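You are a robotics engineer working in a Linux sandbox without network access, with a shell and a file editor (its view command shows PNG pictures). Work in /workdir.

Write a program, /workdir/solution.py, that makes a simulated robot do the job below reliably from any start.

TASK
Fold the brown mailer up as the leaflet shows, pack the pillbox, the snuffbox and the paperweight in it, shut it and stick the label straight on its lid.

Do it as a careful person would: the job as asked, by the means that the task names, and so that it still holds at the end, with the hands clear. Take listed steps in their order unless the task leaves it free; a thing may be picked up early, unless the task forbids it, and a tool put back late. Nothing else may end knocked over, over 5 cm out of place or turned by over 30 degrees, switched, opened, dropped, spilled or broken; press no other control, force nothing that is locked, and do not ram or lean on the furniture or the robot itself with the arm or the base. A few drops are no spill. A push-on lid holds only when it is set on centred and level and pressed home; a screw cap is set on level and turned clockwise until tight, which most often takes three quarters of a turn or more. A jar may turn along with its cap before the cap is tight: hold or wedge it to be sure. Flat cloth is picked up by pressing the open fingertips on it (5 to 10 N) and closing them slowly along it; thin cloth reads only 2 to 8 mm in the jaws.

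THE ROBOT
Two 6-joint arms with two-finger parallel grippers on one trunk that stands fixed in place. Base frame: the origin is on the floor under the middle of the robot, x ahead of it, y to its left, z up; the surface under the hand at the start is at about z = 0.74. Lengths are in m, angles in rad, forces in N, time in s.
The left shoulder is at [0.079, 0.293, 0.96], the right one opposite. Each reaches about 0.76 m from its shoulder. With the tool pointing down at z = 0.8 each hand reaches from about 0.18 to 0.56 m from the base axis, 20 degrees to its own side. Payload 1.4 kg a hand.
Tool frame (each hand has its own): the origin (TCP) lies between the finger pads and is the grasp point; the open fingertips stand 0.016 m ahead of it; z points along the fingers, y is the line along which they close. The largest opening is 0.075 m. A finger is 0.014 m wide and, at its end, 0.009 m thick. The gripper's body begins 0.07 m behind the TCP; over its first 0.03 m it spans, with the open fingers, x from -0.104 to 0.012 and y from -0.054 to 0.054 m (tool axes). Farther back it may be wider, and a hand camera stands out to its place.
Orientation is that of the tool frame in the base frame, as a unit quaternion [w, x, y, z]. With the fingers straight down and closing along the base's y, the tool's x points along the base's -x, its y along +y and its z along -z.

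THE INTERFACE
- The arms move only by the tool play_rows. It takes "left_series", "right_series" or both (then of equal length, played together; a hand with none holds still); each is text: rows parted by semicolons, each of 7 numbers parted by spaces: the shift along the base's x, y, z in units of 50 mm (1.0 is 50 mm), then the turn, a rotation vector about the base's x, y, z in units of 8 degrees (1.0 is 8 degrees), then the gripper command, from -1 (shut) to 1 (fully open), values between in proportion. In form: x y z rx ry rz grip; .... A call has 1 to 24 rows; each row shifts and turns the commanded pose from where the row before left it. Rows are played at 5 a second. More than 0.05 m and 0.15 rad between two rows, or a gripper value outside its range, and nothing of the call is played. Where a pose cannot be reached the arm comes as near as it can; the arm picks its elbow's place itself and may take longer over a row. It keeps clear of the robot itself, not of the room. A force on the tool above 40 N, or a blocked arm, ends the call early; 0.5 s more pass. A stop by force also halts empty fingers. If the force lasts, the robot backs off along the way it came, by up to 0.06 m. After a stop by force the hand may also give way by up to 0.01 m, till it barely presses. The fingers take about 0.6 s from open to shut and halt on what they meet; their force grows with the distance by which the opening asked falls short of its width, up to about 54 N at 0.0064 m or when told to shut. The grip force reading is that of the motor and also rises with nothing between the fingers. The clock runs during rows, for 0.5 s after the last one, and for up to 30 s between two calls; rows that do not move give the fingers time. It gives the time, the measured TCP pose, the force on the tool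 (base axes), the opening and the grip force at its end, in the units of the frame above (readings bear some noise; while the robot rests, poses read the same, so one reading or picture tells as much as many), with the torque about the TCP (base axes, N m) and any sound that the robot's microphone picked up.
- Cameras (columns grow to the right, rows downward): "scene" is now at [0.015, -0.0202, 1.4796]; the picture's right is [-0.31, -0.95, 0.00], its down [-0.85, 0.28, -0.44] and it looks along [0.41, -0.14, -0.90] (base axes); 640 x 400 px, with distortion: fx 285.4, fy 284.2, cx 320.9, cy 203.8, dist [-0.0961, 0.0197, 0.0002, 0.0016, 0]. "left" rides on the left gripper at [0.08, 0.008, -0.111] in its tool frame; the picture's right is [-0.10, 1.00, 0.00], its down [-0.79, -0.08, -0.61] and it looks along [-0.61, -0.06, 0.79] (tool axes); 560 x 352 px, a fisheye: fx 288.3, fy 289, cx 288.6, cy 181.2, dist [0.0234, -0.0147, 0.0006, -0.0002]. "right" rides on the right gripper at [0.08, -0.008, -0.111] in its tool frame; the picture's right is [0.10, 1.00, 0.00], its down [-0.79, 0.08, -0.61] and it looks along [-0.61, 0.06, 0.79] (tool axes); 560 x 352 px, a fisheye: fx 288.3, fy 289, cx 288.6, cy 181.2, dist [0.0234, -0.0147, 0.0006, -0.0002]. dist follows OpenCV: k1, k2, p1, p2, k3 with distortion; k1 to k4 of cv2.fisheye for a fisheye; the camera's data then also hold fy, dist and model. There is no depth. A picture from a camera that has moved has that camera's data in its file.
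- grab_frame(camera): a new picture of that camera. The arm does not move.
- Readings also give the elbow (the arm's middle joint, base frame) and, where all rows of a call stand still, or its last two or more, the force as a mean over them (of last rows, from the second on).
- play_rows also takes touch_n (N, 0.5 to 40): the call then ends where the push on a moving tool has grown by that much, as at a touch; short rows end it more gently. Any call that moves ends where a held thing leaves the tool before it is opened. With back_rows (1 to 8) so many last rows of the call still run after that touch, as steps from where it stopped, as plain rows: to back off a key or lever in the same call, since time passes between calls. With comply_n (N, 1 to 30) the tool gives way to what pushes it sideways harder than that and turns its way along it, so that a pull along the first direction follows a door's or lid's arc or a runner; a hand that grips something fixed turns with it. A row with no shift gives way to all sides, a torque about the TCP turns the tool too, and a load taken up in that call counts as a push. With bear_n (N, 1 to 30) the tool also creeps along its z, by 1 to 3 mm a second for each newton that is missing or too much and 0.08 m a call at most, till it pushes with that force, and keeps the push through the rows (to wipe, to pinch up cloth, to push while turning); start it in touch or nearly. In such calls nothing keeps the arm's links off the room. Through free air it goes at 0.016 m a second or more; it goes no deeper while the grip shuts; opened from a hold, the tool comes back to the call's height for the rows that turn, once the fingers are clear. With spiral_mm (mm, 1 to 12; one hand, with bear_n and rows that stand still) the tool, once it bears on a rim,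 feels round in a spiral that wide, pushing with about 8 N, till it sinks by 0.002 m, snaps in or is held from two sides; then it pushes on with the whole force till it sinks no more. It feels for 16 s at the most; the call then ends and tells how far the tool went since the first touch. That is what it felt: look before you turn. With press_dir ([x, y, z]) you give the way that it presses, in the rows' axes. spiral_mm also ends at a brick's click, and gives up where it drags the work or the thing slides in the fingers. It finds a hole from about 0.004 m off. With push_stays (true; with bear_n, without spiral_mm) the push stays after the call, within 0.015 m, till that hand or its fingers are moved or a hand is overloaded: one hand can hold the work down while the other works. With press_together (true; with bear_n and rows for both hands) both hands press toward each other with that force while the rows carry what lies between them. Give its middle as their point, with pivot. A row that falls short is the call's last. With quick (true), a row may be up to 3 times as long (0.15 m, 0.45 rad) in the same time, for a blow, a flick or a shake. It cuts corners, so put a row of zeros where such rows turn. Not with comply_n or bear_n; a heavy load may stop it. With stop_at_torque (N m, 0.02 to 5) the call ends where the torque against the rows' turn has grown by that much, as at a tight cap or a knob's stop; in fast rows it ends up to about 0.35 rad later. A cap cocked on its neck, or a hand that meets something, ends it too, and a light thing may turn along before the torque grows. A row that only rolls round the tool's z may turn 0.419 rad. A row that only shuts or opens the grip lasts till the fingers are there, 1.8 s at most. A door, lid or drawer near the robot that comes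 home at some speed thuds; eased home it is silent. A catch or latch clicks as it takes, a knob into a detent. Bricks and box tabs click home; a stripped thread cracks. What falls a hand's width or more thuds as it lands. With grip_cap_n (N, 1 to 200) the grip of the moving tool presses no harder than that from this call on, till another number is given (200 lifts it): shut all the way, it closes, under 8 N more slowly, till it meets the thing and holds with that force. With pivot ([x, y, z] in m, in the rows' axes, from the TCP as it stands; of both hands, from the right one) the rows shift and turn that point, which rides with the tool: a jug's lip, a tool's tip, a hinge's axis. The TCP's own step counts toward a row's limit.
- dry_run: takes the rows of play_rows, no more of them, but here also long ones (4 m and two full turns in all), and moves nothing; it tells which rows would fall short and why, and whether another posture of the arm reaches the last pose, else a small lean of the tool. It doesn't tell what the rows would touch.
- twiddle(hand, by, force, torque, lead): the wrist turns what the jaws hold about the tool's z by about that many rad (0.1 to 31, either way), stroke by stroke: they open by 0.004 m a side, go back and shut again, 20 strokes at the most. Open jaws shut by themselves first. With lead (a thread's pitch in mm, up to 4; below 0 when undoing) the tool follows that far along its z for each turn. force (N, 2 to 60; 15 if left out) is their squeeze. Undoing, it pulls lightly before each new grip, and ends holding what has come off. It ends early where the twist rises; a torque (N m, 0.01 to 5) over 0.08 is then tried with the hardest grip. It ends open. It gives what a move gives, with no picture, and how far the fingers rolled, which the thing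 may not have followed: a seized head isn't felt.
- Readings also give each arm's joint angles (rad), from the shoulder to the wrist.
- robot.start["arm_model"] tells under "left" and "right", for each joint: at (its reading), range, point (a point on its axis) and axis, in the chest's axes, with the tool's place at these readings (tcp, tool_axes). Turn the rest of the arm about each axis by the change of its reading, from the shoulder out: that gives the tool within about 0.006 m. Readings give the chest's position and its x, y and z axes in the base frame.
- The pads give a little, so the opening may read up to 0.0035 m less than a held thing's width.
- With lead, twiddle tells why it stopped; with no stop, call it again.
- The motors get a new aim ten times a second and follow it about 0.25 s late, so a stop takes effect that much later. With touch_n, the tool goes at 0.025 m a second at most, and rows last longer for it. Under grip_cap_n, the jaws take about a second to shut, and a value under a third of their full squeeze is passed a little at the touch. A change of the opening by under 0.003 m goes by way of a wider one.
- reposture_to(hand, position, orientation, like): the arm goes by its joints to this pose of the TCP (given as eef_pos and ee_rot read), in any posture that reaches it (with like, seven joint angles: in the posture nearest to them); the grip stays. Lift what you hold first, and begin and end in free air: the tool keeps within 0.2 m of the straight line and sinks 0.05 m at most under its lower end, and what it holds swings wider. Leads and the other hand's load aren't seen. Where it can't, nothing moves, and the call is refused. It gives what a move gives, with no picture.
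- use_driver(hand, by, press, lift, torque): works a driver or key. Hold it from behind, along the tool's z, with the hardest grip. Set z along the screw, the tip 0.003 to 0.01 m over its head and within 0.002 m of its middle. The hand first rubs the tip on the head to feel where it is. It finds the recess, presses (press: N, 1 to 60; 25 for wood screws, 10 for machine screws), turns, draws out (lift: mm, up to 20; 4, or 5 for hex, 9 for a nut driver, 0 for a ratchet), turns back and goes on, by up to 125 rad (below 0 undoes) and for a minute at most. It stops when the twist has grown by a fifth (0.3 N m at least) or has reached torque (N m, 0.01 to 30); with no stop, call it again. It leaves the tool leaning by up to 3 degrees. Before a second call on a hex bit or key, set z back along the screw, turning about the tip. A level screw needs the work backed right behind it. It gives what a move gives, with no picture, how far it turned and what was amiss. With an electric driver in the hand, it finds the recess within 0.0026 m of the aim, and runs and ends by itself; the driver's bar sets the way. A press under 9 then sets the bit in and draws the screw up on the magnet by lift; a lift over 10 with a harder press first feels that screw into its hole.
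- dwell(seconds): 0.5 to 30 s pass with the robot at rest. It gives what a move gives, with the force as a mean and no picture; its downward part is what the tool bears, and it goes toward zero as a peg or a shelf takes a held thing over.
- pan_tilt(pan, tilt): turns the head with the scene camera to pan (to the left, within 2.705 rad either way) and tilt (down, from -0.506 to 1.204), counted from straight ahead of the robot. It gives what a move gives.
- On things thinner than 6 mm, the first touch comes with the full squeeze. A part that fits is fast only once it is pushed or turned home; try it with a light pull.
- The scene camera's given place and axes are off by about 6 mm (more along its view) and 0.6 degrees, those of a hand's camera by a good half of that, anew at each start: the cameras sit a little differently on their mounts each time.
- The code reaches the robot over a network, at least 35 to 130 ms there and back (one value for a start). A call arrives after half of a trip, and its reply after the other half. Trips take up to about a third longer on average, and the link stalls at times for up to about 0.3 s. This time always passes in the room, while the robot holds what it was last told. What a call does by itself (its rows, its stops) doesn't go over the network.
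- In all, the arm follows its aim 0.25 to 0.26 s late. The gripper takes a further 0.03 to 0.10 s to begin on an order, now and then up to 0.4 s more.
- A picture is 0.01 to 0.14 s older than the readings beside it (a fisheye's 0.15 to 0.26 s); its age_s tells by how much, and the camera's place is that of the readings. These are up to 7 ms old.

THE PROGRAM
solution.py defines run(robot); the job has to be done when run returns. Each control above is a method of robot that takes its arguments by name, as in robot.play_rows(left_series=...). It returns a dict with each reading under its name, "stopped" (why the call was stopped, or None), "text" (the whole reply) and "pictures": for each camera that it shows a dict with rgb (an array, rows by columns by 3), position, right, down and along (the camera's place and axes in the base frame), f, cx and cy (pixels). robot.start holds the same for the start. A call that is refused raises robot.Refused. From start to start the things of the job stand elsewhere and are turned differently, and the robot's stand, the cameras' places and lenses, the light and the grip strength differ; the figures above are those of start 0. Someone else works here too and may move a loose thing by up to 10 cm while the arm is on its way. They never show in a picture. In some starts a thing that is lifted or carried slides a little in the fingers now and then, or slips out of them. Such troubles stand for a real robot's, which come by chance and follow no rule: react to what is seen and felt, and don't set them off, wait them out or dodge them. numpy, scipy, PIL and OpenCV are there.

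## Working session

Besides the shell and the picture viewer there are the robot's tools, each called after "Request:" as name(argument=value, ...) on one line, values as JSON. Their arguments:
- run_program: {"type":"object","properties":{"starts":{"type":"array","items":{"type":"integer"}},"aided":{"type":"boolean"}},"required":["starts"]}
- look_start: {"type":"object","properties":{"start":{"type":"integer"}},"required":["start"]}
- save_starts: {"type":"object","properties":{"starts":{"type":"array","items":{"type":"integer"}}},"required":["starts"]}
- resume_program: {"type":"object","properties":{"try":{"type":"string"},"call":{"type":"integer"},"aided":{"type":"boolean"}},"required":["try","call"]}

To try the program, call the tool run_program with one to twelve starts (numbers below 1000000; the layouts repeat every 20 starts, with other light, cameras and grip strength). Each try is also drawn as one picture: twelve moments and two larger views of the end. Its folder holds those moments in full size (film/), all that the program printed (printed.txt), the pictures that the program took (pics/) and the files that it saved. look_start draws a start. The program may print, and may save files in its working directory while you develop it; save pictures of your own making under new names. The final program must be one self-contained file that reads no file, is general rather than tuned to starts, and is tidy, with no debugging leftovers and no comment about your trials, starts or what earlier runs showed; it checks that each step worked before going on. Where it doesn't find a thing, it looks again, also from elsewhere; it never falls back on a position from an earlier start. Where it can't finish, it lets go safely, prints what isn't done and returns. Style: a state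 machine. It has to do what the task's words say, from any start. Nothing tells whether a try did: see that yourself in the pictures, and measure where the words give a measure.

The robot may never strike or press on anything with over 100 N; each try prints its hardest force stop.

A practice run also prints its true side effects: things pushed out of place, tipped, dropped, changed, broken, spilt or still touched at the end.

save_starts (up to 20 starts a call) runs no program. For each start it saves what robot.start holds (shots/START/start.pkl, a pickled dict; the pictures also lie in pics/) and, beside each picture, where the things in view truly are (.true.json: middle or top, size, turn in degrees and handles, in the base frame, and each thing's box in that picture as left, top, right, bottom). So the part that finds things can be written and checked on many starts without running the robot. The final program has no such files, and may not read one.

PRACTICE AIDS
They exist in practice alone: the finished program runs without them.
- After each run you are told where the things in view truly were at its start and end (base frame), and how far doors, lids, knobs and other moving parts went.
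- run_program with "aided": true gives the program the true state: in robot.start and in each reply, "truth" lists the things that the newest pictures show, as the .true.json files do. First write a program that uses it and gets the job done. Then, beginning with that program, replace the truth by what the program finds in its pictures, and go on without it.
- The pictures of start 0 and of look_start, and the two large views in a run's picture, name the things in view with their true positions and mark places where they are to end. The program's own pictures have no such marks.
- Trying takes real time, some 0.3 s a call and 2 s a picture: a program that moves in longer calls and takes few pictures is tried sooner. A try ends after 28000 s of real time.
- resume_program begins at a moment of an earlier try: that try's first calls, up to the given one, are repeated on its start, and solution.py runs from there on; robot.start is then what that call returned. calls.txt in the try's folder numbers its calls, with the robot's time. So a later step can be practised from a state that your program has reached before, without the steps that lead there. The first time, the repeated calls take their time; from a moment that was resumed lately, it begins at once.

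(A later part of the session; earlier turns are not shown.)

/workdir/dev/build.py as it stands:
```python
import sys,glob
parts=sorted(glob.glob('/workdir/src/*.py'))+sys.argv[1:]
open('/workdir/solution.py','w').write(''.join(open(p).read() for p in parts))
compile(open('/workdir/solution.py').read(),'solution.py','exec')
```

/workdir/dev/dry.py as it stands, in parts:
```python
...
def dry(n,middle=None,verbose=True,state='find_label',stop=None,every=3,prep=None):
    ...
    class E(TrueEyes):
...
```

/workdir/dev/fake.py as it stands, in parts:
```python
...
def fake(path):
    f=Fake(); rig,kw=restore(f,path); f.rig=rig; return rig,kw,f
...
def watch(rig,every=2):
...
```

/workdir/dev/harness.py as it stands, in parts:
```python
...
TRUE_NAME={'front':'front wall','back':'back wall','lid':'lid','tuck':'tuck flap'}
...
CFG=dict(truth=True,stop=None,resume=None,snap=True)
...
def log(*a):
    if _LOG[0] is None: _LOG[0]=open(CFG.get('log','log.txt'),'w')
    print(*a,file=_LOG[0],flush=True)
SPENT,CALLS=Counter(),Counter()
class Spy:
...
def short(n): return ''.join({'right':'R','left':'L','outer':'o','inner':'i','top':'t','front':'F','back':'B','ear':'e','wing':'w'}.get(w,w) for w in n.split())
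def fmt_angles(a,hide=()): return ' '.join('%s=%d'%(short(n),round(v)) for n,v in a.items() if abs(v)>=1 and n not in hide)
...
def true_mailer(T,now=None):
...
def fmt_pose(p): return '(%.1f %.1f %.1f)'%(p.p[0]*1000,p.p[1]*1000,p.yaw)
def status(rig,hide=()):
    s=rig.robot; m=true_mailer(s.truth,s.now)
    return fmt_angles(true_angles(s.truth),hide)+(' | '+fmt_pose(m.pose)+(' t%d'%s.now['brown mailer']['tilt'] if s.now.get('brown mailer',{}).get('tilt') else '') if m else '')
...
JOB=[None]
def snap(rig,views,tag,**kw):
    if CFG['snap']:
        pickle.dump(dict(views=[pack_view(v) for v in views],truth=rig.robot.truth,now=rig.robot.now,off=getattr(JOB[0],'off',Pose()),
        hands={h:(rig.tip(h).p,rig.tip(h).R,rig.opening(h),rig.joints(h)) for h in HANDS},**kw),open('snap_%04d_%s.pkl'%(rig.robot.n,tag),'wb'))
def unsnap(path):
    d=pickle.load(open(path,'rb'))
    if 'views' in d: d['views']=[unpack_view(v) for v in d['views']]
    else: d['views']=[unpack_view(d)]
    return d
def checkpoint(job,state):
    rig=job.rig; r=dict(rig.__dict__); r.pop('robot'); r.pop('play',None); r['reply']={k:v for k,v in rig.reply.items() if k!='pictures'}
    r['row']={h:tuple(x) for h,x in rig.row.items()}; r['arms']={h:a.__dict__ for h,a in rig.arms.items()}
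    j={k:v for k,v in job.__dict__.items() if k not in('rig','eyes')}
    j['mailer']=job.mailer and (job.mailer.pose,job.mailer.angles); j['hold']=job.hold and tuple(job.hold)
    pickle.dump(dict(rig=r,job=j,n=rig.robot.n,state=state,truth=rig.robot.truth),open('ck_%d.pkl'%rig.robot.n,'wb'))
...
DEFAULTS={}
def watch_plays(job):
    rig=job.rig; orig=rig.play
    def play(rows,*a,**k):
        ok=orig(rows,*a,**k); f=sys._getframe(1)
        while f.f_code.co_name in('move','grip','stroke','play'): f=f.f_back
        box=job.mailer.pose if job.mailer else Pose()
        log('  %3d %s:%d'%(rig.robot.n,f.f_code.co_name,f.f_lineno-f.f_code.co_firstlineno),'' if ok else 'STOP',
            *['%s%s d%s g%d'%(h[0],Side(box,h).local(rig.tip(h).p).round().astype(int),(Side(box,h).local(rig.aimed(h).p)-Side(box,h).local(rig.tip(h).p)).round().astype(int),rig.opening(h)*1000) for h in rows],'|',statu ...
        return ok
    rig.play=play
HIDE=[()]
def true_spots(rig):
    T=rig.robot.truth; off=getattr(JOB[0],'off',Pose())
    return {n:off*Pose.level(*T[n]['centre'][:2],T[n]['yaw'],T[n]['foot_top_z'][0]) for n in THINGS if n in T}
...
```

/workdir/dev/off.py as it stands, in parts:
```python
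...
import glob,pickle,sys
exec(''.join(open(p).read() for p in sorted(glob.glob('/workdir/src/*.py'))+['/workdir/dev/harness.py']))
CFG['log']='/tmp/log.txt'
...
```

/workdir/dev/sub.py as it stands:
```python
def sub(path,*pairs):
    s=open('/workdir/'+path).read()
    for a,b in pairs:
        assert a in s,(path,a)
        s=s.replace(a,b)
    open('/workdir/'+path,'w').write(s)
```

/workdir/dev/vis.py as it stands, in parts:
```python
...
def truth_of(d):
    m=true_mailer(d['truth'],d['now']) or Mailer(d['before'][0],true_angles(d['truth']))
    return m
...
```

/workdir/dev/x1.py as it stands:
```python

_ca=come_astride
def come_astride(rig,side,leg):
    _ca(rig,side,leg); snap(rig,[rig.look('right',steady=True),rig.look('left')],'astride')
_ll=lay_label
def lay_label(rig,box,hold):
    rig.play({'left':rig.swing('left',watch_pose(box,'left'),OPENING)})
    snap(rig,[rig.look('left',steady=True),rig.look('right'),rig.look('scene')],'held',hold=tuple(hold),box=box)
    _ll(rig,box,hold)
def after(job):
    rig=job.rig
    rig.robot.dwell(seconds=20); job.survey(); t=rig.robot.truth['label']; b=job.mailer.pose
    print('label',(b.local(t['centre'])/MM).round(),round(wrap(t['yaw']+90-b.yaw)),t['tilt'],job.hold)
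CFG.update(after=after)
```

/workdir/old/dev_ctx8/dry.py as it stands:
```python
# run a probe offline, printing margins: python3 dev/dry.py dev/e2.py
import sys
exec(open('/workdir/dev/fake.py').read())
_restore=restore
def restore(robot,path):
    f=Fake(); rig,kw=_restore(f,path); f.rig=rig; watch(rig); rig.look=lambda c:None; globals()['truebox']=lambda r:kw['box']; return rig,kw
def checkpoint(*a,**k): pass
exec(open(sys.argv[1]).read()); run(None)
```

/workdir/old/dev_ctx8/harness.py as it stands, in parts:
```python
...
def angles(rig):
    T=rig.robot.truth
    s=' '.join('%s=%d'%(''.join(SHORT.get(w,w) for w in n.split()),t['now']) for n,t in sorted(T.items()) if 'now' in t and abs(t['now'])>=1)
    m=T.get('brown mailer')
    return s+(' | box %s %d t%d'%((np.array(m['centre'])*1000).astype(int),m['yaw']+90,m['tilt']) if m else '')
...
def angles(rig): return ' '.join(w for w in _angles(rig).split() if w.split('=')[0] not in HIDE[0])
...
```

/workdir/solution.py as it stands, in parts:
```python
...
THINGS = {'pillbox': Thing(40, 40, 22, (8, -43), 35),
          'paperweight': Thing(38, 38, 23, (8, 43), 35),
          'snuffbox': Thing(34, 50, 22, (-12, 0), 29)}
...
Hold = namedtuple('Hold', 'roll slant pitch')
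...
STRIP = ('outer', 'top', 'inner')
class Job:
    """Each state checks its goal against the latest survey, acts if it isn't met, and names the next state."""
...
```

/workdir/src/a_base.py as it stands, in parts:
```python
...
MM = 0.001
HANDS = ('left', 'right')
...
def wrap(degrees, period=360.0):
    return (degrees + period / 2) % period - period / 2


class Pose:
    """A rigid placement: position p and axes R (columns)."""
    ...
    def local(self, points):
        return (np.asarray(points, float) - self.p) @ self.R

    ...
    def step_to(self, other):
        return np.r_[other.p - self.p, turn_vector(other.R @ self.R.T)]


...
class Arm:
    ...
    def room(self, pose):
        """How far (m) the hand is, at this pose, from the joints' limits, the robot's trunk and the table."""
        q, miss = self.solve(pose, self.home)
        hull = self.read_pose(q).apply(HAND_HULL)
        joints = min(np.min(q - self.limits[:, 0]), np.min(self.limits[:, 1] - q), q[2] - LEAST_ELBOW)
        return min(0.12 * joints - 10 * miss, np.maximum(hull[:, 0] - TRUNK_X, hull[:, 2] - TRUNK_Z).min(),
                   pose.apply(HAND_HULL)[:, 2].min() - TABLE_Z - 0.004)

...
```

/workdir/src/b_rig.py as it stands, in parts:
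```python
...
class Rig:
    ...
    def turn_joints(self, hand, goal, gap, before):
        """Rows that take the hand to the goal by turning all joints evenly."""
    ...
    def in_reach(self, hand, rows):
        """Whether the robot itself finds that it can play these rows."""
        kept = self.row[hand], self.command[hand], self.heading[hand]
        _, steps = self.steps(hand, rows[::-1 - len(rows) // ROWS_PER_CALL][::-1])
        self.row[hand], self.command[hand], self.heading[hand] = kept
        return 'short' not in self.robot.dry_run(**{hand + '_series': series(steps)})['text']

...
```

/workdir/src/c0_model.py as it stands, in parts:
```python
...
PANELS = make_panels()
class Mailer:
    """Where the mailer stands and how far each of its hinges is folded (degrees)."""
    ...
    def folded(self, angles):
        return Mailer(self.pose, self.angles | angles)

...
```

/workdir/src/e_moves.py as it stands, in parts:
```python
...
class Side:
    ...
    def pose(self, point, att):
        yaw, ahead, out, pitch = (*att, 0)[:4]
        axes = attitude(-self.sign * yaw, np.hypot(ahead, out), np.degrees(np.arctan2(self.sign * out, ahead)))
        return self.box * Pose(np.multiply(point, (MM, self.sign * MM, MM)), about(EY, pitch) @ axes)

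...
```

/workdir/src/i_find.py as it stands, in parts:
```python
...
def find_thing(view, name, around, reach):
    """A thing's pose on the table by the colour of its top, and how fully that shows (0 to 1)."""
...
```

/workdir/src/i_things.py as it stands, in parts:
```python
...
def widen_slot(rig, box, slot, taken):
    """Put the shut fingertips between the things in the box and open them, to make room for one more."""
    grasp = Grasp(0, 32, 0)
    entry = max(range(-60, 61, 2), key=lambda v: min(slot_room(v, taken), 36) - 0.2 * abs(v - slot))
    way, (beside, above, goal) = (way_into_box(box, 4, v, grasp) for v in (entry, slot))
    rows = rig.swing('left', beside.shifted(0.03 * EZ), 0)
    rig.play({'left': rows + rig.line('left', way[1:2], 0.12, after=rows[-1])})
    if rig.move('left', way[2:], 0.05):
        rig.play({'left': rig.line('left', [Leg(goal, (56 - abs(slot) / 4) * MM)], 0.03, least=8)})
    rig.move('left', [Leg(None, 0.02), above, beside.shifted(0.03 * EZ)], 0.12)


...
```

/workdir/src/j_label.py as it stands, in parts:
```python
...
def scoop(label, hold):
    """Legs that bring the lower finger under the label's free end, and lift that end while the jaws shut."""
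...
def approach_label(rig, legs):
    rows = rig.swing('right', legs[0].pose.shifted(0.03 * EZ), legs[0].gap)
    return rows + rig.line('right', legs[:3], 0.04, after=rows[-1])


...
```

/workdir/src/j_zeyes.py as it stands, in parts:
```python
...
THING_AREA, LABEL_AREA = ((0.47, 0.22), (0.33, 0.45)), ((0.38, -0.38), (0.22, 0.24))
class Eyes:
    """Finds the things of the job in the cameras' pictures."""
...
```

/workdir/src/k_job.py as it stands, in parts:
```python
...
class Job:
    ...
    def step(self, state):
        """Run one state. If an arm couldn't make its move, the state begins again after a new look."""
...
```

```bash
cd /workdir; df -h . | tail -1; du -sh runs; python3 - <<'E'
s=open('dev/harness.py').read()
a=s.index('def checkpoint('); b=s.index('def watch_plays(')
s=s[:a]+s[b:]
a=s.index('def true_spots(')
s=s[:a]+'''_fit_mailer=fit_mailer
def fit_mailer(views,before,expected,fixed):
    t0=time.process_time(); m,q=_fit_mailer(views,before,expected,fixed); job=JOB[0]
    if job:
        s=job.rig.robot; t=true_mailer(s.truth,s.now); bad=''
        if t:
            e=t.pose.step_to(m.pose); bad='err(%.0f %.0f %.1f) '%(e[0]*1000,e[1]*1000,np.degrees(e[5]))
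            bad+=' '.join('%s %d/%d'%(short(n),m[n],t[n]) for n in NAMES[1:] if TRUE_NAME[n] in s.now and abs(m[n]-t[n])>(3.5 if n in('front','back','lid') else 7) and n not in fixed and n.split()[-1] not in('top','inner'))
        log('  SEEN q%d %.1fs'%(q,time.process_time()-t0),fmt_angles({n:v for n,v in m.angles.items() if abs(v)>4 and n not in fixed}),fmt_pose(m.pose),bad)
        snap(job.rig,views,'survey',before=(before.pose,before.angles),expected=expected,fixed=fixed)
    return m,q
class LogEyes(Eyes):
    def err(s,name,P,turn=0):
        t=s.rig.robot.truth.get(name)
        return name+' '+('None' if P is None else fmt_pose(P)+(' err %s %d'%(((P.p[:2]-t['centre'][:2])/MM).round(),wrap(P.yaw-t['yaw']-turn,180)) if t else ''))
    def find_blank(s,attempt):
        b=Eyes.find_blank(s,attempt); t=true_mailer(s.rig.robot.truth,s.rig.robot.now); log('  BLANK',b and fmt_pose(b),t and fmt_pose(t.pose)); return b
    def find_things(s):
        r=Eyes.find_things(s); log('  THINGS',*[s.err(n,P) for n,P in r.items()]); return r
    def look_closely(s,name,spot,grasp):
        r=Eyes.look_closely(s,name,spot,grasp); log('  CLOSE',s.err(name,r),grasp); return r
    def find_label(s):
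        r=Eyes.find_label(s); log('  LABEL',s.err('label',r,90)); return r
    def look_at_label(s,label):
        r=Eyes.look_at_label(s,label); log('  LABEL',s.err('label',r,90)); return r
    def label_slip(s,hold):
        r=Eyes.label_slip(s,hold); log('  SLIP',r and fmt_pose(r),hold); return r
    def label_on_lid(s,box):
        r=Eyes.label_on_lid(s,box); log('  ONLID',r and fmt_pose(r)); return r
_run=run
def run(robot):
    t0=time.time(); job=JOB[0]=Job(Spy(robot)); rig=job.rig; job.eyes=LogEyes(rig); watch_plays(job); state=job.find_blank
    lg=globals()['let_go']
    def let_go_logged(r): log('LET GO',traceback.format_exc()[-420:]); lg(r)
    globals()['let_go']=let_go_logged
    try:
        while state and state.__name__!=CFG['stop']:
            last=rig.robot.n
            if len(job.locked)==2: HIDE[0]=[n for n in PANELS if 'ear' in n or n.split()[-1] in STRIP]
            nxt=job.step(state)
            if rig.robot.n!=last: log('== %s from call %d t=%d real=%d:'%(state.__name__,last,rig.robot.clock,time.time()-t0),status(rig))
            if state.__name__ in CFG: CFG[state.__name__](job)
            state=nxt
        if 'after' in CFG: CFG['after'](job)
    except Failure as e: print('FAILURE',state.__name__,e); log('FAILURE',e)
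    except Exception: print(traceback.format_exc()[-400:]); log(traceback.format_exc())
    print('end t=%d cpu=%d'%(rig.robot.clock,time.process_time()),status(rig,HIDE[0]))
    log('spent',{k:(CALLS[k],round(v)) for k,v in SPENT.items()})
    log('repeats',{k:v for k,v in job.attempts.items() if v>1})
'''
open('dev/harness.py','w').write(s)
open('dev/x1.py','w').write('''
def after(job):
    rig=job.rig
    if 'label' in rig.robot.truth:
        t=rig.robot.truth['label']; b=true_mailer(rig.robot.truth,rig.robot.now).pose
        log('LABEL AT',(b.local(t['centre'])/MM).round(),round(wrap(t['yaw']+90-b.yaw)),t['tilt'],job.hold)
def probe(job):
    rig=job.rig; label=job.label; arm=rig.arms['right']
    if label.p[0]>0.34: return
    job.eyes.look_at_label(label)
    for roll in (-90,90):
        for pitch in (55,45,35,25,15):
            out=[]
            for slant in (-45,-30,-15,0,15,30,45):
                legs=scoop(label,Hold(roll,slant,pitch)); room=min(arm.room(l.pose) for l in legs[1:3])
                try: ok=room>-0.02 and rig.in_reach('right',approach_label(rig,legs))
                except Failure: ok=False
                out.append('%4d%s'%(room*1000,'*' if ok else ' '))
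            log('HOLDS',roll,pitch,*out)
CFG.update(after=after,find_label=probe)
''')
E
sed -i 's/m,q=fit_mailer(d\[.views.\],before,ex)/m,q=fit_mailer(d["views"],before,ex,d.get("fixed",{}))/' dev/ev.py
cat dev/fake.py dev/dry.py
```

```text
/dev/vda        252G  4.0G   78G   5% /
2.6G	runs
exec(open('/workdir/dev/geo.py').read())
class Fake:
    "offline robot: follows commands exactly"
    Refused=Exception
    def __init__(s): s.start=S0; s.rig=None; s.verbose=False
    def play_rows(s,**k):
        if s.verbose:
            for a,b in k.items(): print(a); print(np.array([[float(x) for x in r.split()] for r in b.split(';')])*[50,50,50,8,8,8,1])
        r=dict(s.rig.reply); r['stopped']=None; r['text']=''
        for h in HANDS:
            q=s.rig.row[h].joints; T=s.rig.arms[h].read_pose(q)*TIP.inverse(); x,y,z,w=Rotation.from_matrix(T.R).as_quat()
            r[h+'_eef_pos']=T.p; r[h+'_ee_rot']=[w,x,y,z]; r[h+'_joint angles']=np.insert(q,2,0); r[h+'_finger_gap']=s.rig.row[h].gap
        return r
    def dwell(s,**k): return s.rig.reply
    def pan_tilt(s,**k): return s.rig.reply
def fake(path):
    f=Fake(); rig,kw=restore(f,path); f.rig=rig; return rig,kw,f
def blockm(hand,q,gap):
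    pose=ARMS[hand].read_pose(q); L=links(hand,q)
    return min(min((block_d(T.apply(p.pts)).min()*1000-20,n) for n,T,p in hand_pieces(pose,gap)),((block_d(L[7:,:3])-L[7:,3]).min()*1000-20,'link'))
SCENE=[None]; TOUCH=[()]
def watch(rig,every=2):
    "print worst margins of each play"
    orig=rig.play
    def play(rows,**k):
        n=max(len(r) for r in rows.values()); R={h:(rows[h]+[rows[h][-1]]*n)[:n] if h in rows else [rig.row[h]]*n for h in HANDS}
        W={}
        def note(k,v,i):
            if k not in W or v[0]<W[k][0]: W[k]=(v[0],'%s@%d/%d'%(v[1],i,n))
        for i in sorted(set(list(range(0,n,every))+[n-1])):
            C={}
            for h in HANDS:
                r=R[h][i]; tip,P,A=rig.arms[h].chain(r.joints); d=np.c_[np.cross(A,tip.p-P),A]@r.push/JOINT_STIFFNESS; C[h]=r.joints+d/max(1,np.abs(d).max()/MOST_LEAD)
            for h in rows:
                r=R[h][i]; lim=rig.arms[h].limits; m=np.minimum(C[h]-lim[:,0],lim[:,1]-C[h])
                note(h[0]+'.lim',(np.degrees(m.min()),'j%d'%(m.argmin()+1)),i); note(h[0]+'.block',blockm(h,C[h],r.gap),i)
                o=OTHER[h]; sc=SCENE[0](i/max(n-1,1)) if callable(SCENE[0]) else SCENE[0] or Scene(Pose.level(2,0,0),{})
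                c,_=clear(h,rig.arms[h].true_pose(r.joints),r.gap,sc,TOUCH[0],r.joints)
                note(h[0]+'.table',c['table'],i)
                if SCENE[0]: note(h[0]+'.card',c['card'],i)
            c,_=clear('left',ARMS['left'].read_pose(C['left']),R['left'][i].gap,Scene(Pose.level(2,0,0),{}),(),C['left'],('right',ARMS['right'].read_pose(C['right']),R['right'][i].gap,C['right']))
            note('other',c['other'],i)
            l,r=R['left'][i],R['right'][i]; c,_=clear('left',rig.arms['left'].true_pose(l.joints),l.gap,Scene(Pose.level(2,0,0),{}),(),l.joints,('right',rig.arms['right'].true_pose(r.joints),r.gap,r.joints)); note('real',(c['other'][0]+15,c['other'][1]),i)
        import inspect; print('%-16s'%'<'.join(f.function[:9] for f in inspect.stack()[1:3]),fmt({k:v for k,v in W.items() if v[0]<(12 if 'lim' in k or 'card' in k else 25)}))
        return orig(rows,**k)
    rig.play=play
Spy.__getattr__=lambda s,name:getattr(s.r,name)
EMPTY=Scene(Pose.level(2,0,0),{})
def cmdq(h,leg,q=None):
    q=ARMS[h].solve(leg.pose,ARMS[h].home if q is None else q,true=False)[0]; tip,P,A=ARMS[h].chain(q)
    return q,q+np.c_[np.cross(A,tip.p-P),A]@(NO_PUSH if leg.push is None else leg.push)/JOINT_STIFFNESS
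def pair(l,r):
    "real and commanded clearance of two legs (left, right)"
    (ql,cl),(qr,cr)=cmdq('left',l),cmdq('right',r); gl,gr=l.gap or 0,r.gap or 0
    f=lambda a,b:clear('left',ARMS['left'].read_pose(a),gl,EMPTY,(),a,('right',ARMS['right'].read_pose(b),gr,b))[0]['other'][0]+15
    return f(ql,qr),f(cl,cr)
def solo(h,leg,sc,touch=()):
    q,c=cmdq(h,leg); o,_=clear(h,leg.pose,leg.gap or 0,sc,touch,q); o['block']=blockm(h,c,leg.gap or 0); return o
# whole job offline on a layout: python3 dev/dry.py N [middle] ; prints tight margins
import sys
exec(open('/workdir/dev/fake.py').read())
CFG['snap']=False
def dry(n,middle=None,verbose=True,state='find_label',stop=None,every=3,prep=None):
    T=things(n); f=Fake(); f.start=start(n); job=Job(f); rig=f.rig=job.rig; JOB[0]=job; rig.look=lambda *a,**k:None
    m=T['brown mailer']; W=dict(m=Mailer(Pose.level(*m['centre'][:2],m['yaw']+90)),spots={k:Pose.level(*T[k]['centre'][:2],T[k]['yaw']) for k in THINGS},
        label=Pose.level(*T['label']['centre'][:2],T['label']['yaw']+90,LABEL_Z),held=None)
    job.mailer=W['m']; job.label=W['label']; G=globals(); saved={k:G[k] for k in('slide_box','drag_blank','drag_box','carry','pick')}
    for k in('slide_box','drag_blank','drag_box'):
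        def w(rig,box,goal,*a,k=k): saved[k](rig,box,goal,*a); W['m']=Mailer(goal,W['m'].angles)
        G[k]=w
    def pick_(rig,spot,grasp):
        W['held']=min(W['spots'],key=lambda k:np.linalg.norm(W['spots'][k].p-spot)); W['g']=grasp; G['holds']=lambda *a:True
        if verbose: print('  pick',W['held'],spot*1000,grasp)
        return saved['pick'](rig,spot,grasp)
    def carry_(rig,grasp,way):
        r=saved['carry'](rig,grasp,way); p=(way[-1]*Pose((0,0,-0.006))).p; s=W['spots'][W['held']]
        W['spots'][W['held']]=Pose.level(*p[:2],s.yaw+np.degrees(np.arctan2(-way[-1].R[0,1],way[-1].R[1,1]))-W['g'].yaw); return r
    G['pick'],G['carry']=pick_,carry_
    class E(TrueEyes):
        def survey(s,mailer,expected): s.watch(mailer.pose); W['m']=W['m'].folded(expected); return W['m']
    G['true_spots']=lambda r:dict(W['spots']); G['true_label']=lambda r:W['label']
    job.eyes=E(rig); orig=rig.play; out=[]; seen=set(); low={h:[] for h in HANDS}; feeder=W['label']*Pose((0.0453,0,-0.0375))
    def play(rows,*a,**k):
        N=max(len(r) for r in rows.values()); R={h:(rows[h]+[rows[h][-1]]*N)[:N] if h in rows else [rig.row[h]]*N for h in HANDS}; M={}
        fr=sys._getframe(1)
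        while fr.f_code.co_name in('move','grip','stroke','play'): fr=fr.f_back
        name=fr.f_code.co_name; tag='%s/%s:%d'%(W['state'],name,fr.f_lineno-fr.f_code.co_firstlineno)
        def note(k,v,w=''):
            if k not in M or v<M[k][0]: M[k]=(v,w)
        sc=Scene(W['m'].pose,W['m'].angles)
        for i in sorted(set(list(range(0,N,every))+[N-1])):
            C={}
            for h in HANDS:
                r=R[h][i]; tip,P,A=rig.arms[h].chain(r.joints); d=np.c_[np.cross(A,tip.p-P),A]@r.push/JOINT_STIFFNESS; C[h]=r.joints+d/max(1,np.abs(d).max()/MOST_LEAD)
            for h in rows:
                r=R[h][i]; lim=rig.arms[h].limits; mm=np.minimum(C[h]-lim[:,0],lim[:,1]-C[h]); note(h[0]+'.lim',np.degrees(mm.min())*2+12*(mm.argmin()==5),'j%d'%(mm.argmin()+1)); note(h[0]+'.block',*blockm(h,C[h],r.gap))
                pose=rig.arms[h].true_pose(r.joints); pcs=hand_pieces(pose,r.gap); P=np.vstack([T_.apply(p.pts) for _,T_,p in pcs]); L=links(h,r.joints)
                low[h].append((tag,P[P[:,2]<0.83],W['m'].pose))
                note(h[0]+'.table',min(T_.apply(p.v)[:,2].min() for n_,T_,p in pcs if n_ not in('tip','finger'))*1000-740)
                if name!='take_label': note(h[0]+'.feeder',min((np.abs(feeder.local(P))-(.06,.059,.0375)).max(axis=1).min(),((np.abs(feeder.local(L[:,:3]))-(.06,.059,.0375)).max(axis=1)-L[:,3]).min())*1000)
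                for k_,s in W['spots'].items():
                    if name not in('pick','carry') or k_!=W['held']:
                        if W['state'] not in('turn_box','place_box') and not inside(s.p,W['m'].pose): note(h[0]+'.'+k_,np.maximum(np.linalg.norm((P-s.p)[:,:2],axis=1)-.022,P[:,2]-.763).min()*1000)
                if name in SWINGS or (name,fr.f_lineno-fr.f_code.co_firstlineno) in SWINGS: note(h[0]+'.card',*clear(h,pose,r.gap,sc,(),r.joints)[0]['card'])
            l,r=R['left'][i],R['right'][i]
            if np.linalg.norm(rig.arms['left'].read_pose(l.joints).p-rig.arms['right'].read_pose(r.joints).p)<0.33:
                for nm,a_,b_ in (('cmd',C['left'],C['right']),('real',l.joints,r.joints)):
                    c=clear('left',ARMS['left'].read_pose(a_),l.gap,EMPTY,(),a_,('right',ARMS['right'].read_pose(b_),r.gap,b_))[0]['other']; note(nm,c[0]+15,c[1])
        t={k:v for k,v in M.items() if v[0]<(7 if 'card' in k else 12) and not (k[1:]=='.card' and (name in('block_box','unblock_box') or v[0]>=0 and (W['state']=='fold_sides' or name=='carry')))}
        if tag in seen: t={}
        seen.add(tag) if t and name not in('pick','carry','look_closely') else 0
        if t: out.append((tag,t)); verbose and print('%-38s'%tag,fmt(t))
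        return orig(rows,*a,**k)
    rig.play=play; W['state']='park'; park(rig)
    if prep: prep(job,W)
    try:
        while state and state!=stop:
            W['state']=state; nxt=getattr(job,state)(); state=nxt and nxt.__name__
            if middle is not None: job.middle=middle
    except Failure as e: print('FAILURE',state,e)
    G.update(saved); print('layout',n,'middle %.3f'%job.middle,job.hold)
    return out,low,job
SWINGS={'park','hold_down','find_things','look_closely','look_at_label','find_label','leave_floor','block_box','unblock_box','carry','pack','stick_label'}
if __name__=='__main__' and len(sys.argv)>1 and sys.argv[0].endswith('dry.py'):
    out,low,job=dry(int(sys.argv[1]),float(sys.argv[2]) if len(sys.argv)>2 else None)
    pickle.dump(low,open('/tmp/low%s.pkl'%sys.argv[1],'wb'))
```

```bash
cd /workdir; python3 - <<'E'
exec(open('dev/sub.py').read())
sub('dev/fake.py',("    Refused=Exception","    Refused=KeyboardInterrupt\n    def dry_run(s,**k): return {'text':'every row is in reach'}"),("r['text']=''","r['text']='click'"))
sub('dev/dry.py',('''    class E(TrueEyes):
        def survey(s,mailer,expected): s.watch(mailer.pose); W['m']=W['m'].folded(expected); return W['m']
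    G['true_spots']=lambda r:dict(W['spots']); G['true_label']=lambda r:W['label']
''','''    class E(Eyes):
        def survey(s,mailer,expected,fixed): W['m']=W['m'].folded(expected); s.watch(mailer.pose); return W['m']
        def label_on_lid(s,box): return Pose()
    class V: pass
    G['find_thing']=lambda v,n,*a:(W['spots'][n],1); G['find_label']=lambda *a:(W['label'],1); G['fit_label']=lambda v,l:(l,1)
    sw=rig.swing
    def swing(h,goal,gap=None,after=None):
        r=sw(h,goal,gap,after); d=rig.turn_joints(h,goal,0,after or rig.row[h])
        if len(r)!=len(d) and verbose: print('    detour',W['state'],sys._getframe(1).f_code.co_name,h,len(d),len(r))
        return r
    rig.swing=swing
'''),("SWINGS={'park',","SWINGS={'watch','widen_slot','park',"),("    G.update(saved); print('layout',n,'middle %.3f'%job.middle,job.hold)","    G.update(saved); print('layout',n,'middle %.3f'%job.middle,job.hold,job.to_do)"))
E
time OMP_NUM_THREADS=1 python3 dev/dry.py 14 2>&1 | cut -c1-150 | tail -70
```

```text
  pick snuffbox [355. 329. 740.] Grasp(yaw=58.0, lean=30, width=0.034)
    detour raise_back_wall watch right 15 17
    detour fold_ears press_over right 11 13
fold_sides/hold_down:6                 l.card -1(link)
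fold_sides/leave_floor:2               l.card -1(link)
  pick pillbox [218. 499. 740.] Grasp(yaw=0, lean=-15, width=0.04)
pack_things/pick:4                     l.block 8(cam)
pack_things/pick:5                     l.block 8(cam)
pack_things/shift_thing:5              l.lim 2(j4)
pack_things/watch:3                    l.lim 6(j4)
  pick pillbox [395.  514.7 740. ] Grasp(yaw=-60, lean=35, width=0.04)
pack_things/look_closely:3             l.block 7(cam)
  pick paperweight [376. 444. 740.] Grasp(yaw=-15, lean=35, width=0.038)
pack_things/widen_slot:7               l.card 3(body/lid)
pack_things/widen_slot:8               l.card 3(body/lid)
pack_things/widen_slot:9               l.card 3(body/lid)
  pick snuffbox [470.  444.7 740. ] Grasp(yaw=-15.0, lean=29, width=0.034)
fold_wings/block_box:5                 r.feeder 7()
fold_wings/unblock_box:1               r.feeder 11()
stick_label/hold_down:6                l.card -3(tip/lid)
layout 14 middle 0.120 Hold(roll=90, slant=15, pitch=55) []
real	0m45.310s
user	0m44.824s
sys	0m0.196s
```

```bash
cd /workdir; sed -i 's/grasp = Grasp(0, 32, 0)/grasp = Grasp(0, 35, 0)/' src/i_things.py; cat > /tmp/t2.py <<'E'
exec(open('/workdir/dev/vis.py').read())
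w=[]
for r in sorted(glob.glob('/workdir/runs/08[68]*')):
    d=unsnap(sorted(glob.glob(r+'/snap*_blank.pkl'))[-1])
    for n in THINGS:
        P,s=find_thing(d['views'][0],n,*THING_AREA); w.append((np.linalg.norm(P.p[:2]-d['truth'][n]['centre'][:2])*1000,s*100))
print(np.percentile(w,[0,10,50,100],axis=0).round(1).tolist())
for r in ('088_start22','088_start24','088_start37'):
    d=unsnap(sorted(glob.glob('/workdir/runs/'+r+'/snap*_survey.pkl'))[-1]); e=Eyes(None); e.views=d['views']; t=truth_of(d)
    fixed={f'{h} {n}':a for h in HANDS for n,a in (LOCKED_SIDE|{'wing':88}).items()}
    m,q=fit_mailer(d['views'],Mailer(*d['before']),{},fixed); print(q,m['back'],m['lid'],t['back'],t['lid'],fmt_pose(e.label_on_lid(m.pose)))
E
OMP_NUM_THREADS=1 python3 /tmp/t2.py; python3 dev/build.py dev/harness.py dev/x1.py
```

```text
[[0.1, 76.5], [0.5, 97.6], [1.2, 100.0], [2.4, 100.0]]
353.1599805404837 90.67458641322023 90.92716307590554 91.4 91.1 (2.6 -1.6 -1.3)
357.8307806700054 90.69298780026264 90.81494882023496 91.4 91.1 (1.0 1.9 -0.6)
355.487294195451 91.23846974720584 90.96964987911846 91.4 91.1 (0.8 1.3 -1.1)
```

Request:
run_program(starts=[72,70,79,61,69,73,74,65,67,68,78,60], aided=true)

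```text
start 72: the program ran to its end; ended at 1093 s after 575 calls; force stops 1, the hardest at 40 N; side effects: none; picture: runs/089_start72/film.png
truly, at the start (base frame, m): brown mailer middle [0.285, 0.063, 0.741], turned -117.0 degrees; pillbox middle [0.279, 0.43, 0.751], turned 85.0 degrees; brown mailer inside top [0.289, 0.061, 0.743], turned -117.0 degrees; snuffbox middle [0.295, 0.307, 0.751], turned -13.0 degrees; paperweight middle [0.383, 0.391, 0.751], turned -144.0 degrees; label middle [0.251, -0.25, 0.815], turned -125.0 degrees; label feeder middle [0.288, -0.276, 0.777], turned -125.0 degrees; brown mailer left front ear middle [0.27, 0.203, 0.741], turned to -0.0 degrees (shut 90.0, open 0.0); brown mailer left inner wall middle [0.37, 0.23, 0.741], turned to -0.0 degrees (shut 90.0, open 0.0); brown mailer left wall top middle [0.357, 0.203, 0.741], turned to -0.0 degrees (shut 90.0, open 0.0); brown mailer left outer wall middle [0.343, 0.175, 0.741], turned to -0.0 degrees (shut 90.0, open 0.0); brown mailer front wall middle [0.215, 0.099, 0.741], turned to 0.0 degrees (shut 90.0, open 0.0); brown mailer left back ear middle [0.408, 0.132, 0.741], turned to 0.0 degrees (shut 90.0, open 0.0); brown mailer right lid wing middle [0.376, -0.103, 0.741], turned to 0.0 degrees (shut 90.0, open 0.0); brown mailer back wall middle [0.356, 0.027, 0.741], turned to -0.0 degrees (shut 90.0, open 0.0); brown mailer right inner wall middle [0.2, -0.103, 0.741], turned to 0.0 degrees (shut 90.0, open 0.0)
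truly, at the end (base frame, m): brown mailer middle [0.362, 0.072, 0.741], turned -106.0 degrees; pillbox middle [0.357, 0.008, 0.754], turned 135.0 degrees; brown mailer inside top [0.366, 0.071, 0.743], turned -106.0 degrees; snuffbox middle [0.35, 0.072, 0.754], turned -104.0 degrees; paperweight middle [0.386, 0.132, 0.754], turned -146.0 degrees; label middle [0.251, -0.25, 0.815], turned -125.0 degrees; brown mailer left lid wing middle [0.392, 0.155, 0.825], turned to 86.4 degrees (shut 90.0, open 0.0); brown mailer tuck flap middle [0.334, 0.08, 0.864], turned to 80.4 degrees (shut 90.0, open 0.0); brown mailer left wall top middle [0.388, 0.163, 0.797], turned to 81.3 degrees (shut 90.0, open 0.0); brown mailer left outer wall middle [0.389, 0.167, 0.769], turned to 89.5 degrees (shut 90.0, open 0.0); brown mailer left inner wall middle [0.387, 0.16, 0.771], turned to 97.9 degrees (shut 90.0, open 0.0); brown mailer lid middle [0.383, 0.066, 0.836], turned to 38.0 degrees (shut 90.0, open 0.0); brown mailer front wall middle [0.313, 0.086, 0.769], turned to 91.2 degrees (shut 90.0, open 0.0); brown mailer right lid wing middle [0.344, -0.015, 0.825], turned to 86.3 degrees (shut 90.0, open 0.0); brown mailer back wall middle [0.412, 0.058, 0.769], turned to 89.3 degrees (shut 90.0, open 0.0); brown mailer right wall top middle [0.337, -0.02, 0.797], turned to 85.8 degrees (shut 90.0, open 0.0)
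truly, parts that move: brown mailer left front ear turns from 90 (shut) to 0 (open) degrees: -0 at the start, -21.2 to 152.6 on the way, 89.4 at the end; brown mailer left inner wall turns from 90 (shut) to 0 (open) degrees: -0 at the start, -0.7 to 109.9 on the way, 97.9 at the end; brown mailer left wall top turns from 90 (shut) to 0 (open) degrees: -0 at the start, -0.8 to 97.8 on the way, 81.3 at the end; brown mailer left outer wall turns from 90 (shut) to 0 (open) degrees: -0 at the start, -0.1 to 90.5 on the way, 89.5 at the end; brown mailer front wall turns from 90 (shut) to 0 (open) degrees: 0 at the start, 0 to 145.9 on the way, 91.2 at the end; brown mailer left back ear turns from 90 (shut) to 0 (open) degrees: 0 at the start, -43.8 to 145.6 on the way, 89.4 at the end; brown mailer right lid wing turns from 90 (shut) to 0 (open) degrees: 0 at the start, -0.6 to 143.4 on the way, 86.3 at the end; brown mailer back wall turns from 90 (shut) to 0 (open) degrees: -0 at the start, -0 to 150.3 on the way, 89.3 at the end
FAILURE shut_lid could not shut the lid
end t=1093 cpu=104 F=91 B=89 lid=38 tuck=80 Lw=86 Rw=86 | (362.2 71.9 -15.7)

start 70: the program ran to its end; ended at 1128 s after 590 calls; force stops 1, the hardest at 40 N; side effects: none; picture: runs/089_start70/film.png
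truly, at the start (base frame, m): brown mailer middle [0.324, -0.1, 0.741], turned -68.0 degrees; pillbox middle [0.289, 0.154, 0.751], turned 179.0 degrees; brown mailer inside top [0.327, -0.099, 0.743], turned -68.0 degrees; snuffbox middle [0.391, 0.14, 0.751], turned 11.0 degrees; paperweight middle [0.469, 0.112, 0.751], turned 85.0 degrees; label middle [0.309, -0.46, 0.815], turned -80.0 degrees; brown mailer front wall middle [0.251, -0.129, 0.741], turned to 0.0 degrees (shut 90.0, open 0.0); brown mailer right front ear middle [0.295, -0.238, 0.741], turned to -0.0 degrees (shut 90.0, open 0.0); brown mailer right outer wall middle [0.37, -0.217, 0.741], turned to -0.0 degrees (shut 90.0, open 0.0); brown mailer right wall top middle [0.382, -0.246, 0.741], turned to -0.0 degrees (shut 90.0, open 0.0); brown mailer right inner wall middle [0.393, -0.274, 0.741], turned to 0.0 degrees (shut 90.0, open 0.0); brown mailer back wall middle [0.397, -0.071, 0.741], turned to -0.0 degrees (shut 90.0, open 0.0); brown mailer right back ear middle [0.439, -0.18, 0.741], turned to 0.0 degrees (shut 90.0, open 0.0); brown mailer left front ear middle [0.208, -0.02, 0.741], turned to -0.0 degrees (shut 90.0, open 0.0); brown mailer left outer wall middle [0.277, 0.017, 0.741], turned to -0.0 degrees (shut 90.0, open 0.0); brown mailer left wall top middle [0.266, 0.045, 0.741], turned to -0.0 degrees (shut 90.0, open 0.0)
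truly, at the end (base frame, m): brown mailer middle [0.396, 0.014, 0.741], turned -61.0 degrees; pillbox middle [0.443, -0.037, 0.754], turned -84.0 degrees; brown mailer inside top [0.4, 0.016, 0.743], turned -61.0 degrees; snuffbox middle [0.384, 0.004, 0.754], turned 120.0 degrees; paperweight middle [0.373, 0.07, 0.754], turned 140.0 degrees; label middle [0.309, -0.46, 0.815], turned -80.0 degrees; brown mailer left lid wing middle [0.351, 0.09, 0.809], turned to 87.8 degrees (shut 90.0, open 0.0); brown mailer left wall top middle [0.35, 0.098, 0.797], turned to 86.1 degrees (shut 90.0, open 0.0); brown mailer tuck flap middle [0.353, -0.01, 0.838], turned to 75.1 degrees (shut 90.0, open 0.0); brown mailer left outer wall middle [0.348, 0.101, 0.769], turned to 89.5 degrees (shut 90.0, open 0.0); brown mailer left inner wall middle [0.352, 0.094, 0.77], turned to 93.2 degrees (shut 90.0, open 0.0); brown mailer lid middle [0.404, 0.019, 0.825], turned to 53.4 degrees (shut 90.0, open 0.0); brown mailer right lid wing middle [0.436, -0.064, 0.809], turned to 87.8 degrees (shut 90.0, open 0.0); brown mailer right wall top middle [0.442, -0.069, 0.797], turned to 86.3 degrees (shut 90.0, open 0.0); brown mailer front wall middle [0.352, -0.01, 0.769], turned to 91.4 degrees (shut 90.0, open 0.0); brown mailer right outer wall middle [0.444, -0.072, 0.769], turned to 89.5 degrees (shut 90.0, open 0.0)
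truly, parts that move: brown mailer front wall turns from 90 (shut) to 0 (open) degrees: 0 at the start, 0 to 146.7 on the way, 91.4 at the end; brown mailer right front ear turns from 90 (shut) to 0 (open) degrees: -0 at the start, -23.7 to 147.7 on the way, 89.4 at the end; brown mailer right outer wall turns from 90 (shut) to 0 (open) degrees: -0 at the start, -0 to 90.6 on the way, 89.5 at the end; brown mailer right wall top turns from 90 (shut) to 0 (open) degrees: -0 at the start, -0.6 to 99.3 on the way, 86.3 at the end; brown mailer right inner wall turns from 90 (shut) to 0 (open) degrees: 0 at the start, 0 to 104.9 on the way, 93 at the end; brown mailer back wall turns from 90 (shut) to 0 (open) degrees: -0 at the start, -0 to 151.8 on the way, 91.4 at the end; brown mailer right back ear turns from 90 (shut) to 0 (open) degrees: 0 at the start, -48.5 to 150.6 on the way, 89.5 at the end; brown mailer left front ear turns from 90 (shut) to 0 (open) degrees: -0 at the start, -23.7 to 147.6 on the way, 89.4 at the end
FAILURE shut_lid could not shut the lid
end t=1128 cpu=107 F=91 B=91 lid=53 tuck=75 Lw=88 Rw=88 | (396.1 14.3 28.9)

start 79: the program ran to its end; ended at 212 s after 177 calls; force stops 0; side effects: none; picture: runs/089_start79/film.png
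truly, at the start (base frame, m): brown mailer middle [0.318, -0.082, 0.741], turned -81.0 degrees; pillbox middle [0.286, 0.268, 0.751], turned -89.0 degrees; brown mailer inside top [0.322, -0.081, 0.743], turned -81.0 degrees; snuffbox middle [0.509, 0.176, 0.751], turned -7.0 degrees; paperweight middle [0.353, 0.28, 0.751], turned 43.0 degrees; label middle [0.326, -0.406, 0.815], turned -80.0 degrees; brown mailer front wall middle [0.24, -0.094, 0.741], turned to 0.0 degrees (shut 90.0, open 0.0); brown mailer right outer wall middle [0.337, -0.206, 0.741], turned to -0.0 degrees (shut 90.0, open 0.0); brown mailer back wall middle [0.396, -0.07, 0.741], turned to -0.0 degrees (shut 90.0, open 0.0); brown mailer right front ear middle [0.259, -0.21, 0.741], turned to -0.0 degrees (shut 90.0, open 0.0); brown mailer left inner wall middle [0.289, 0.103, 0.741], turned to -0.0 degrees (shut 90.0, open 0.0); brown mailer right wall top middle [0.342, -0.237, 0.741], turned to -0.0 degrees (shut 90.0, open 0.0); brown mailer right back ear middle [0.413, -0.186, 0.741], turned to 0.0 degrees (shut 90.0, open 0.0); brown mailer left wall top middle [0.294, 0.073, 0.741], turned to -0.0 degrees (shut 90.0, open 0.0); brown mailer right inner wall middle [0.347, -0.267, 0.741], turned to 0.0 degrees (shut 90.0, open 0.0); brown mailer left outer wall middle [0.299, 0.043, 0.741], turned to -0.0 degrees (shut 90.0, open 0.0)
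truly, at the end (base frame, m): brown mailer middle [0.318, -0.082, 0.741], turned -81.0 degrees; pillbox middle [0.39, 0.328, 0.751], turned -42.0 degrees; brown mailer inside top [0.322, -0.081, 0.743], turned -81.0 degrees; snuffbox middle [0.509, 0.176, 0.751], turned -7.0 degrees; paperweight middle [0.462, 0.328, 0.751], turned 28.0 degrees; label middle [0.326, -0.406, 0.815], turned -80.0 degrees; label feeder middle [0.371, -0.398, 0.777], turned -80.0 degrees; brown mailer right inner wall middle [0.347, -0.267, 0.741], turned to 0.0 degrees (shut 90.0, open 0.0); brown mailer right front ear middle [0.259, -0.21, 0.741], turned to -0.0 degrees (shut 90.0, open 0.0); brown mailer right wall top middle [0.342, -0.237, 0.741], turned to -0.0 degrees (shut 90.0, open 0.0); brown mailer right outer wall middle [0.337, -0.206, 0.741], turned to -0.0 degrees (shut 90.0, open 0.0); brown mailer right back ear middle [0.413, -0.186, 0.741], turned to 0.0 degrees (shut 90.0, open 0.0); brown mailer front wall middle [0.24, -0.094, 0.741], turned to 0.0 degrees (shut 90.0, open 0.0); brown mailer left inner wall middle [0.289, 0.103, 0.741], turned to -0.0 degrees (shut 90.0, open 0.0); brown mailer left wall top middle [0.294, 0.073, 0.741], turned to -0.0 degrees (shut 90.0, open 0.0); brown mailer right lid wing middle [0.49, -0.163, 0.741], turned to 0.0 degrees (shut 90.0, open 0.0)
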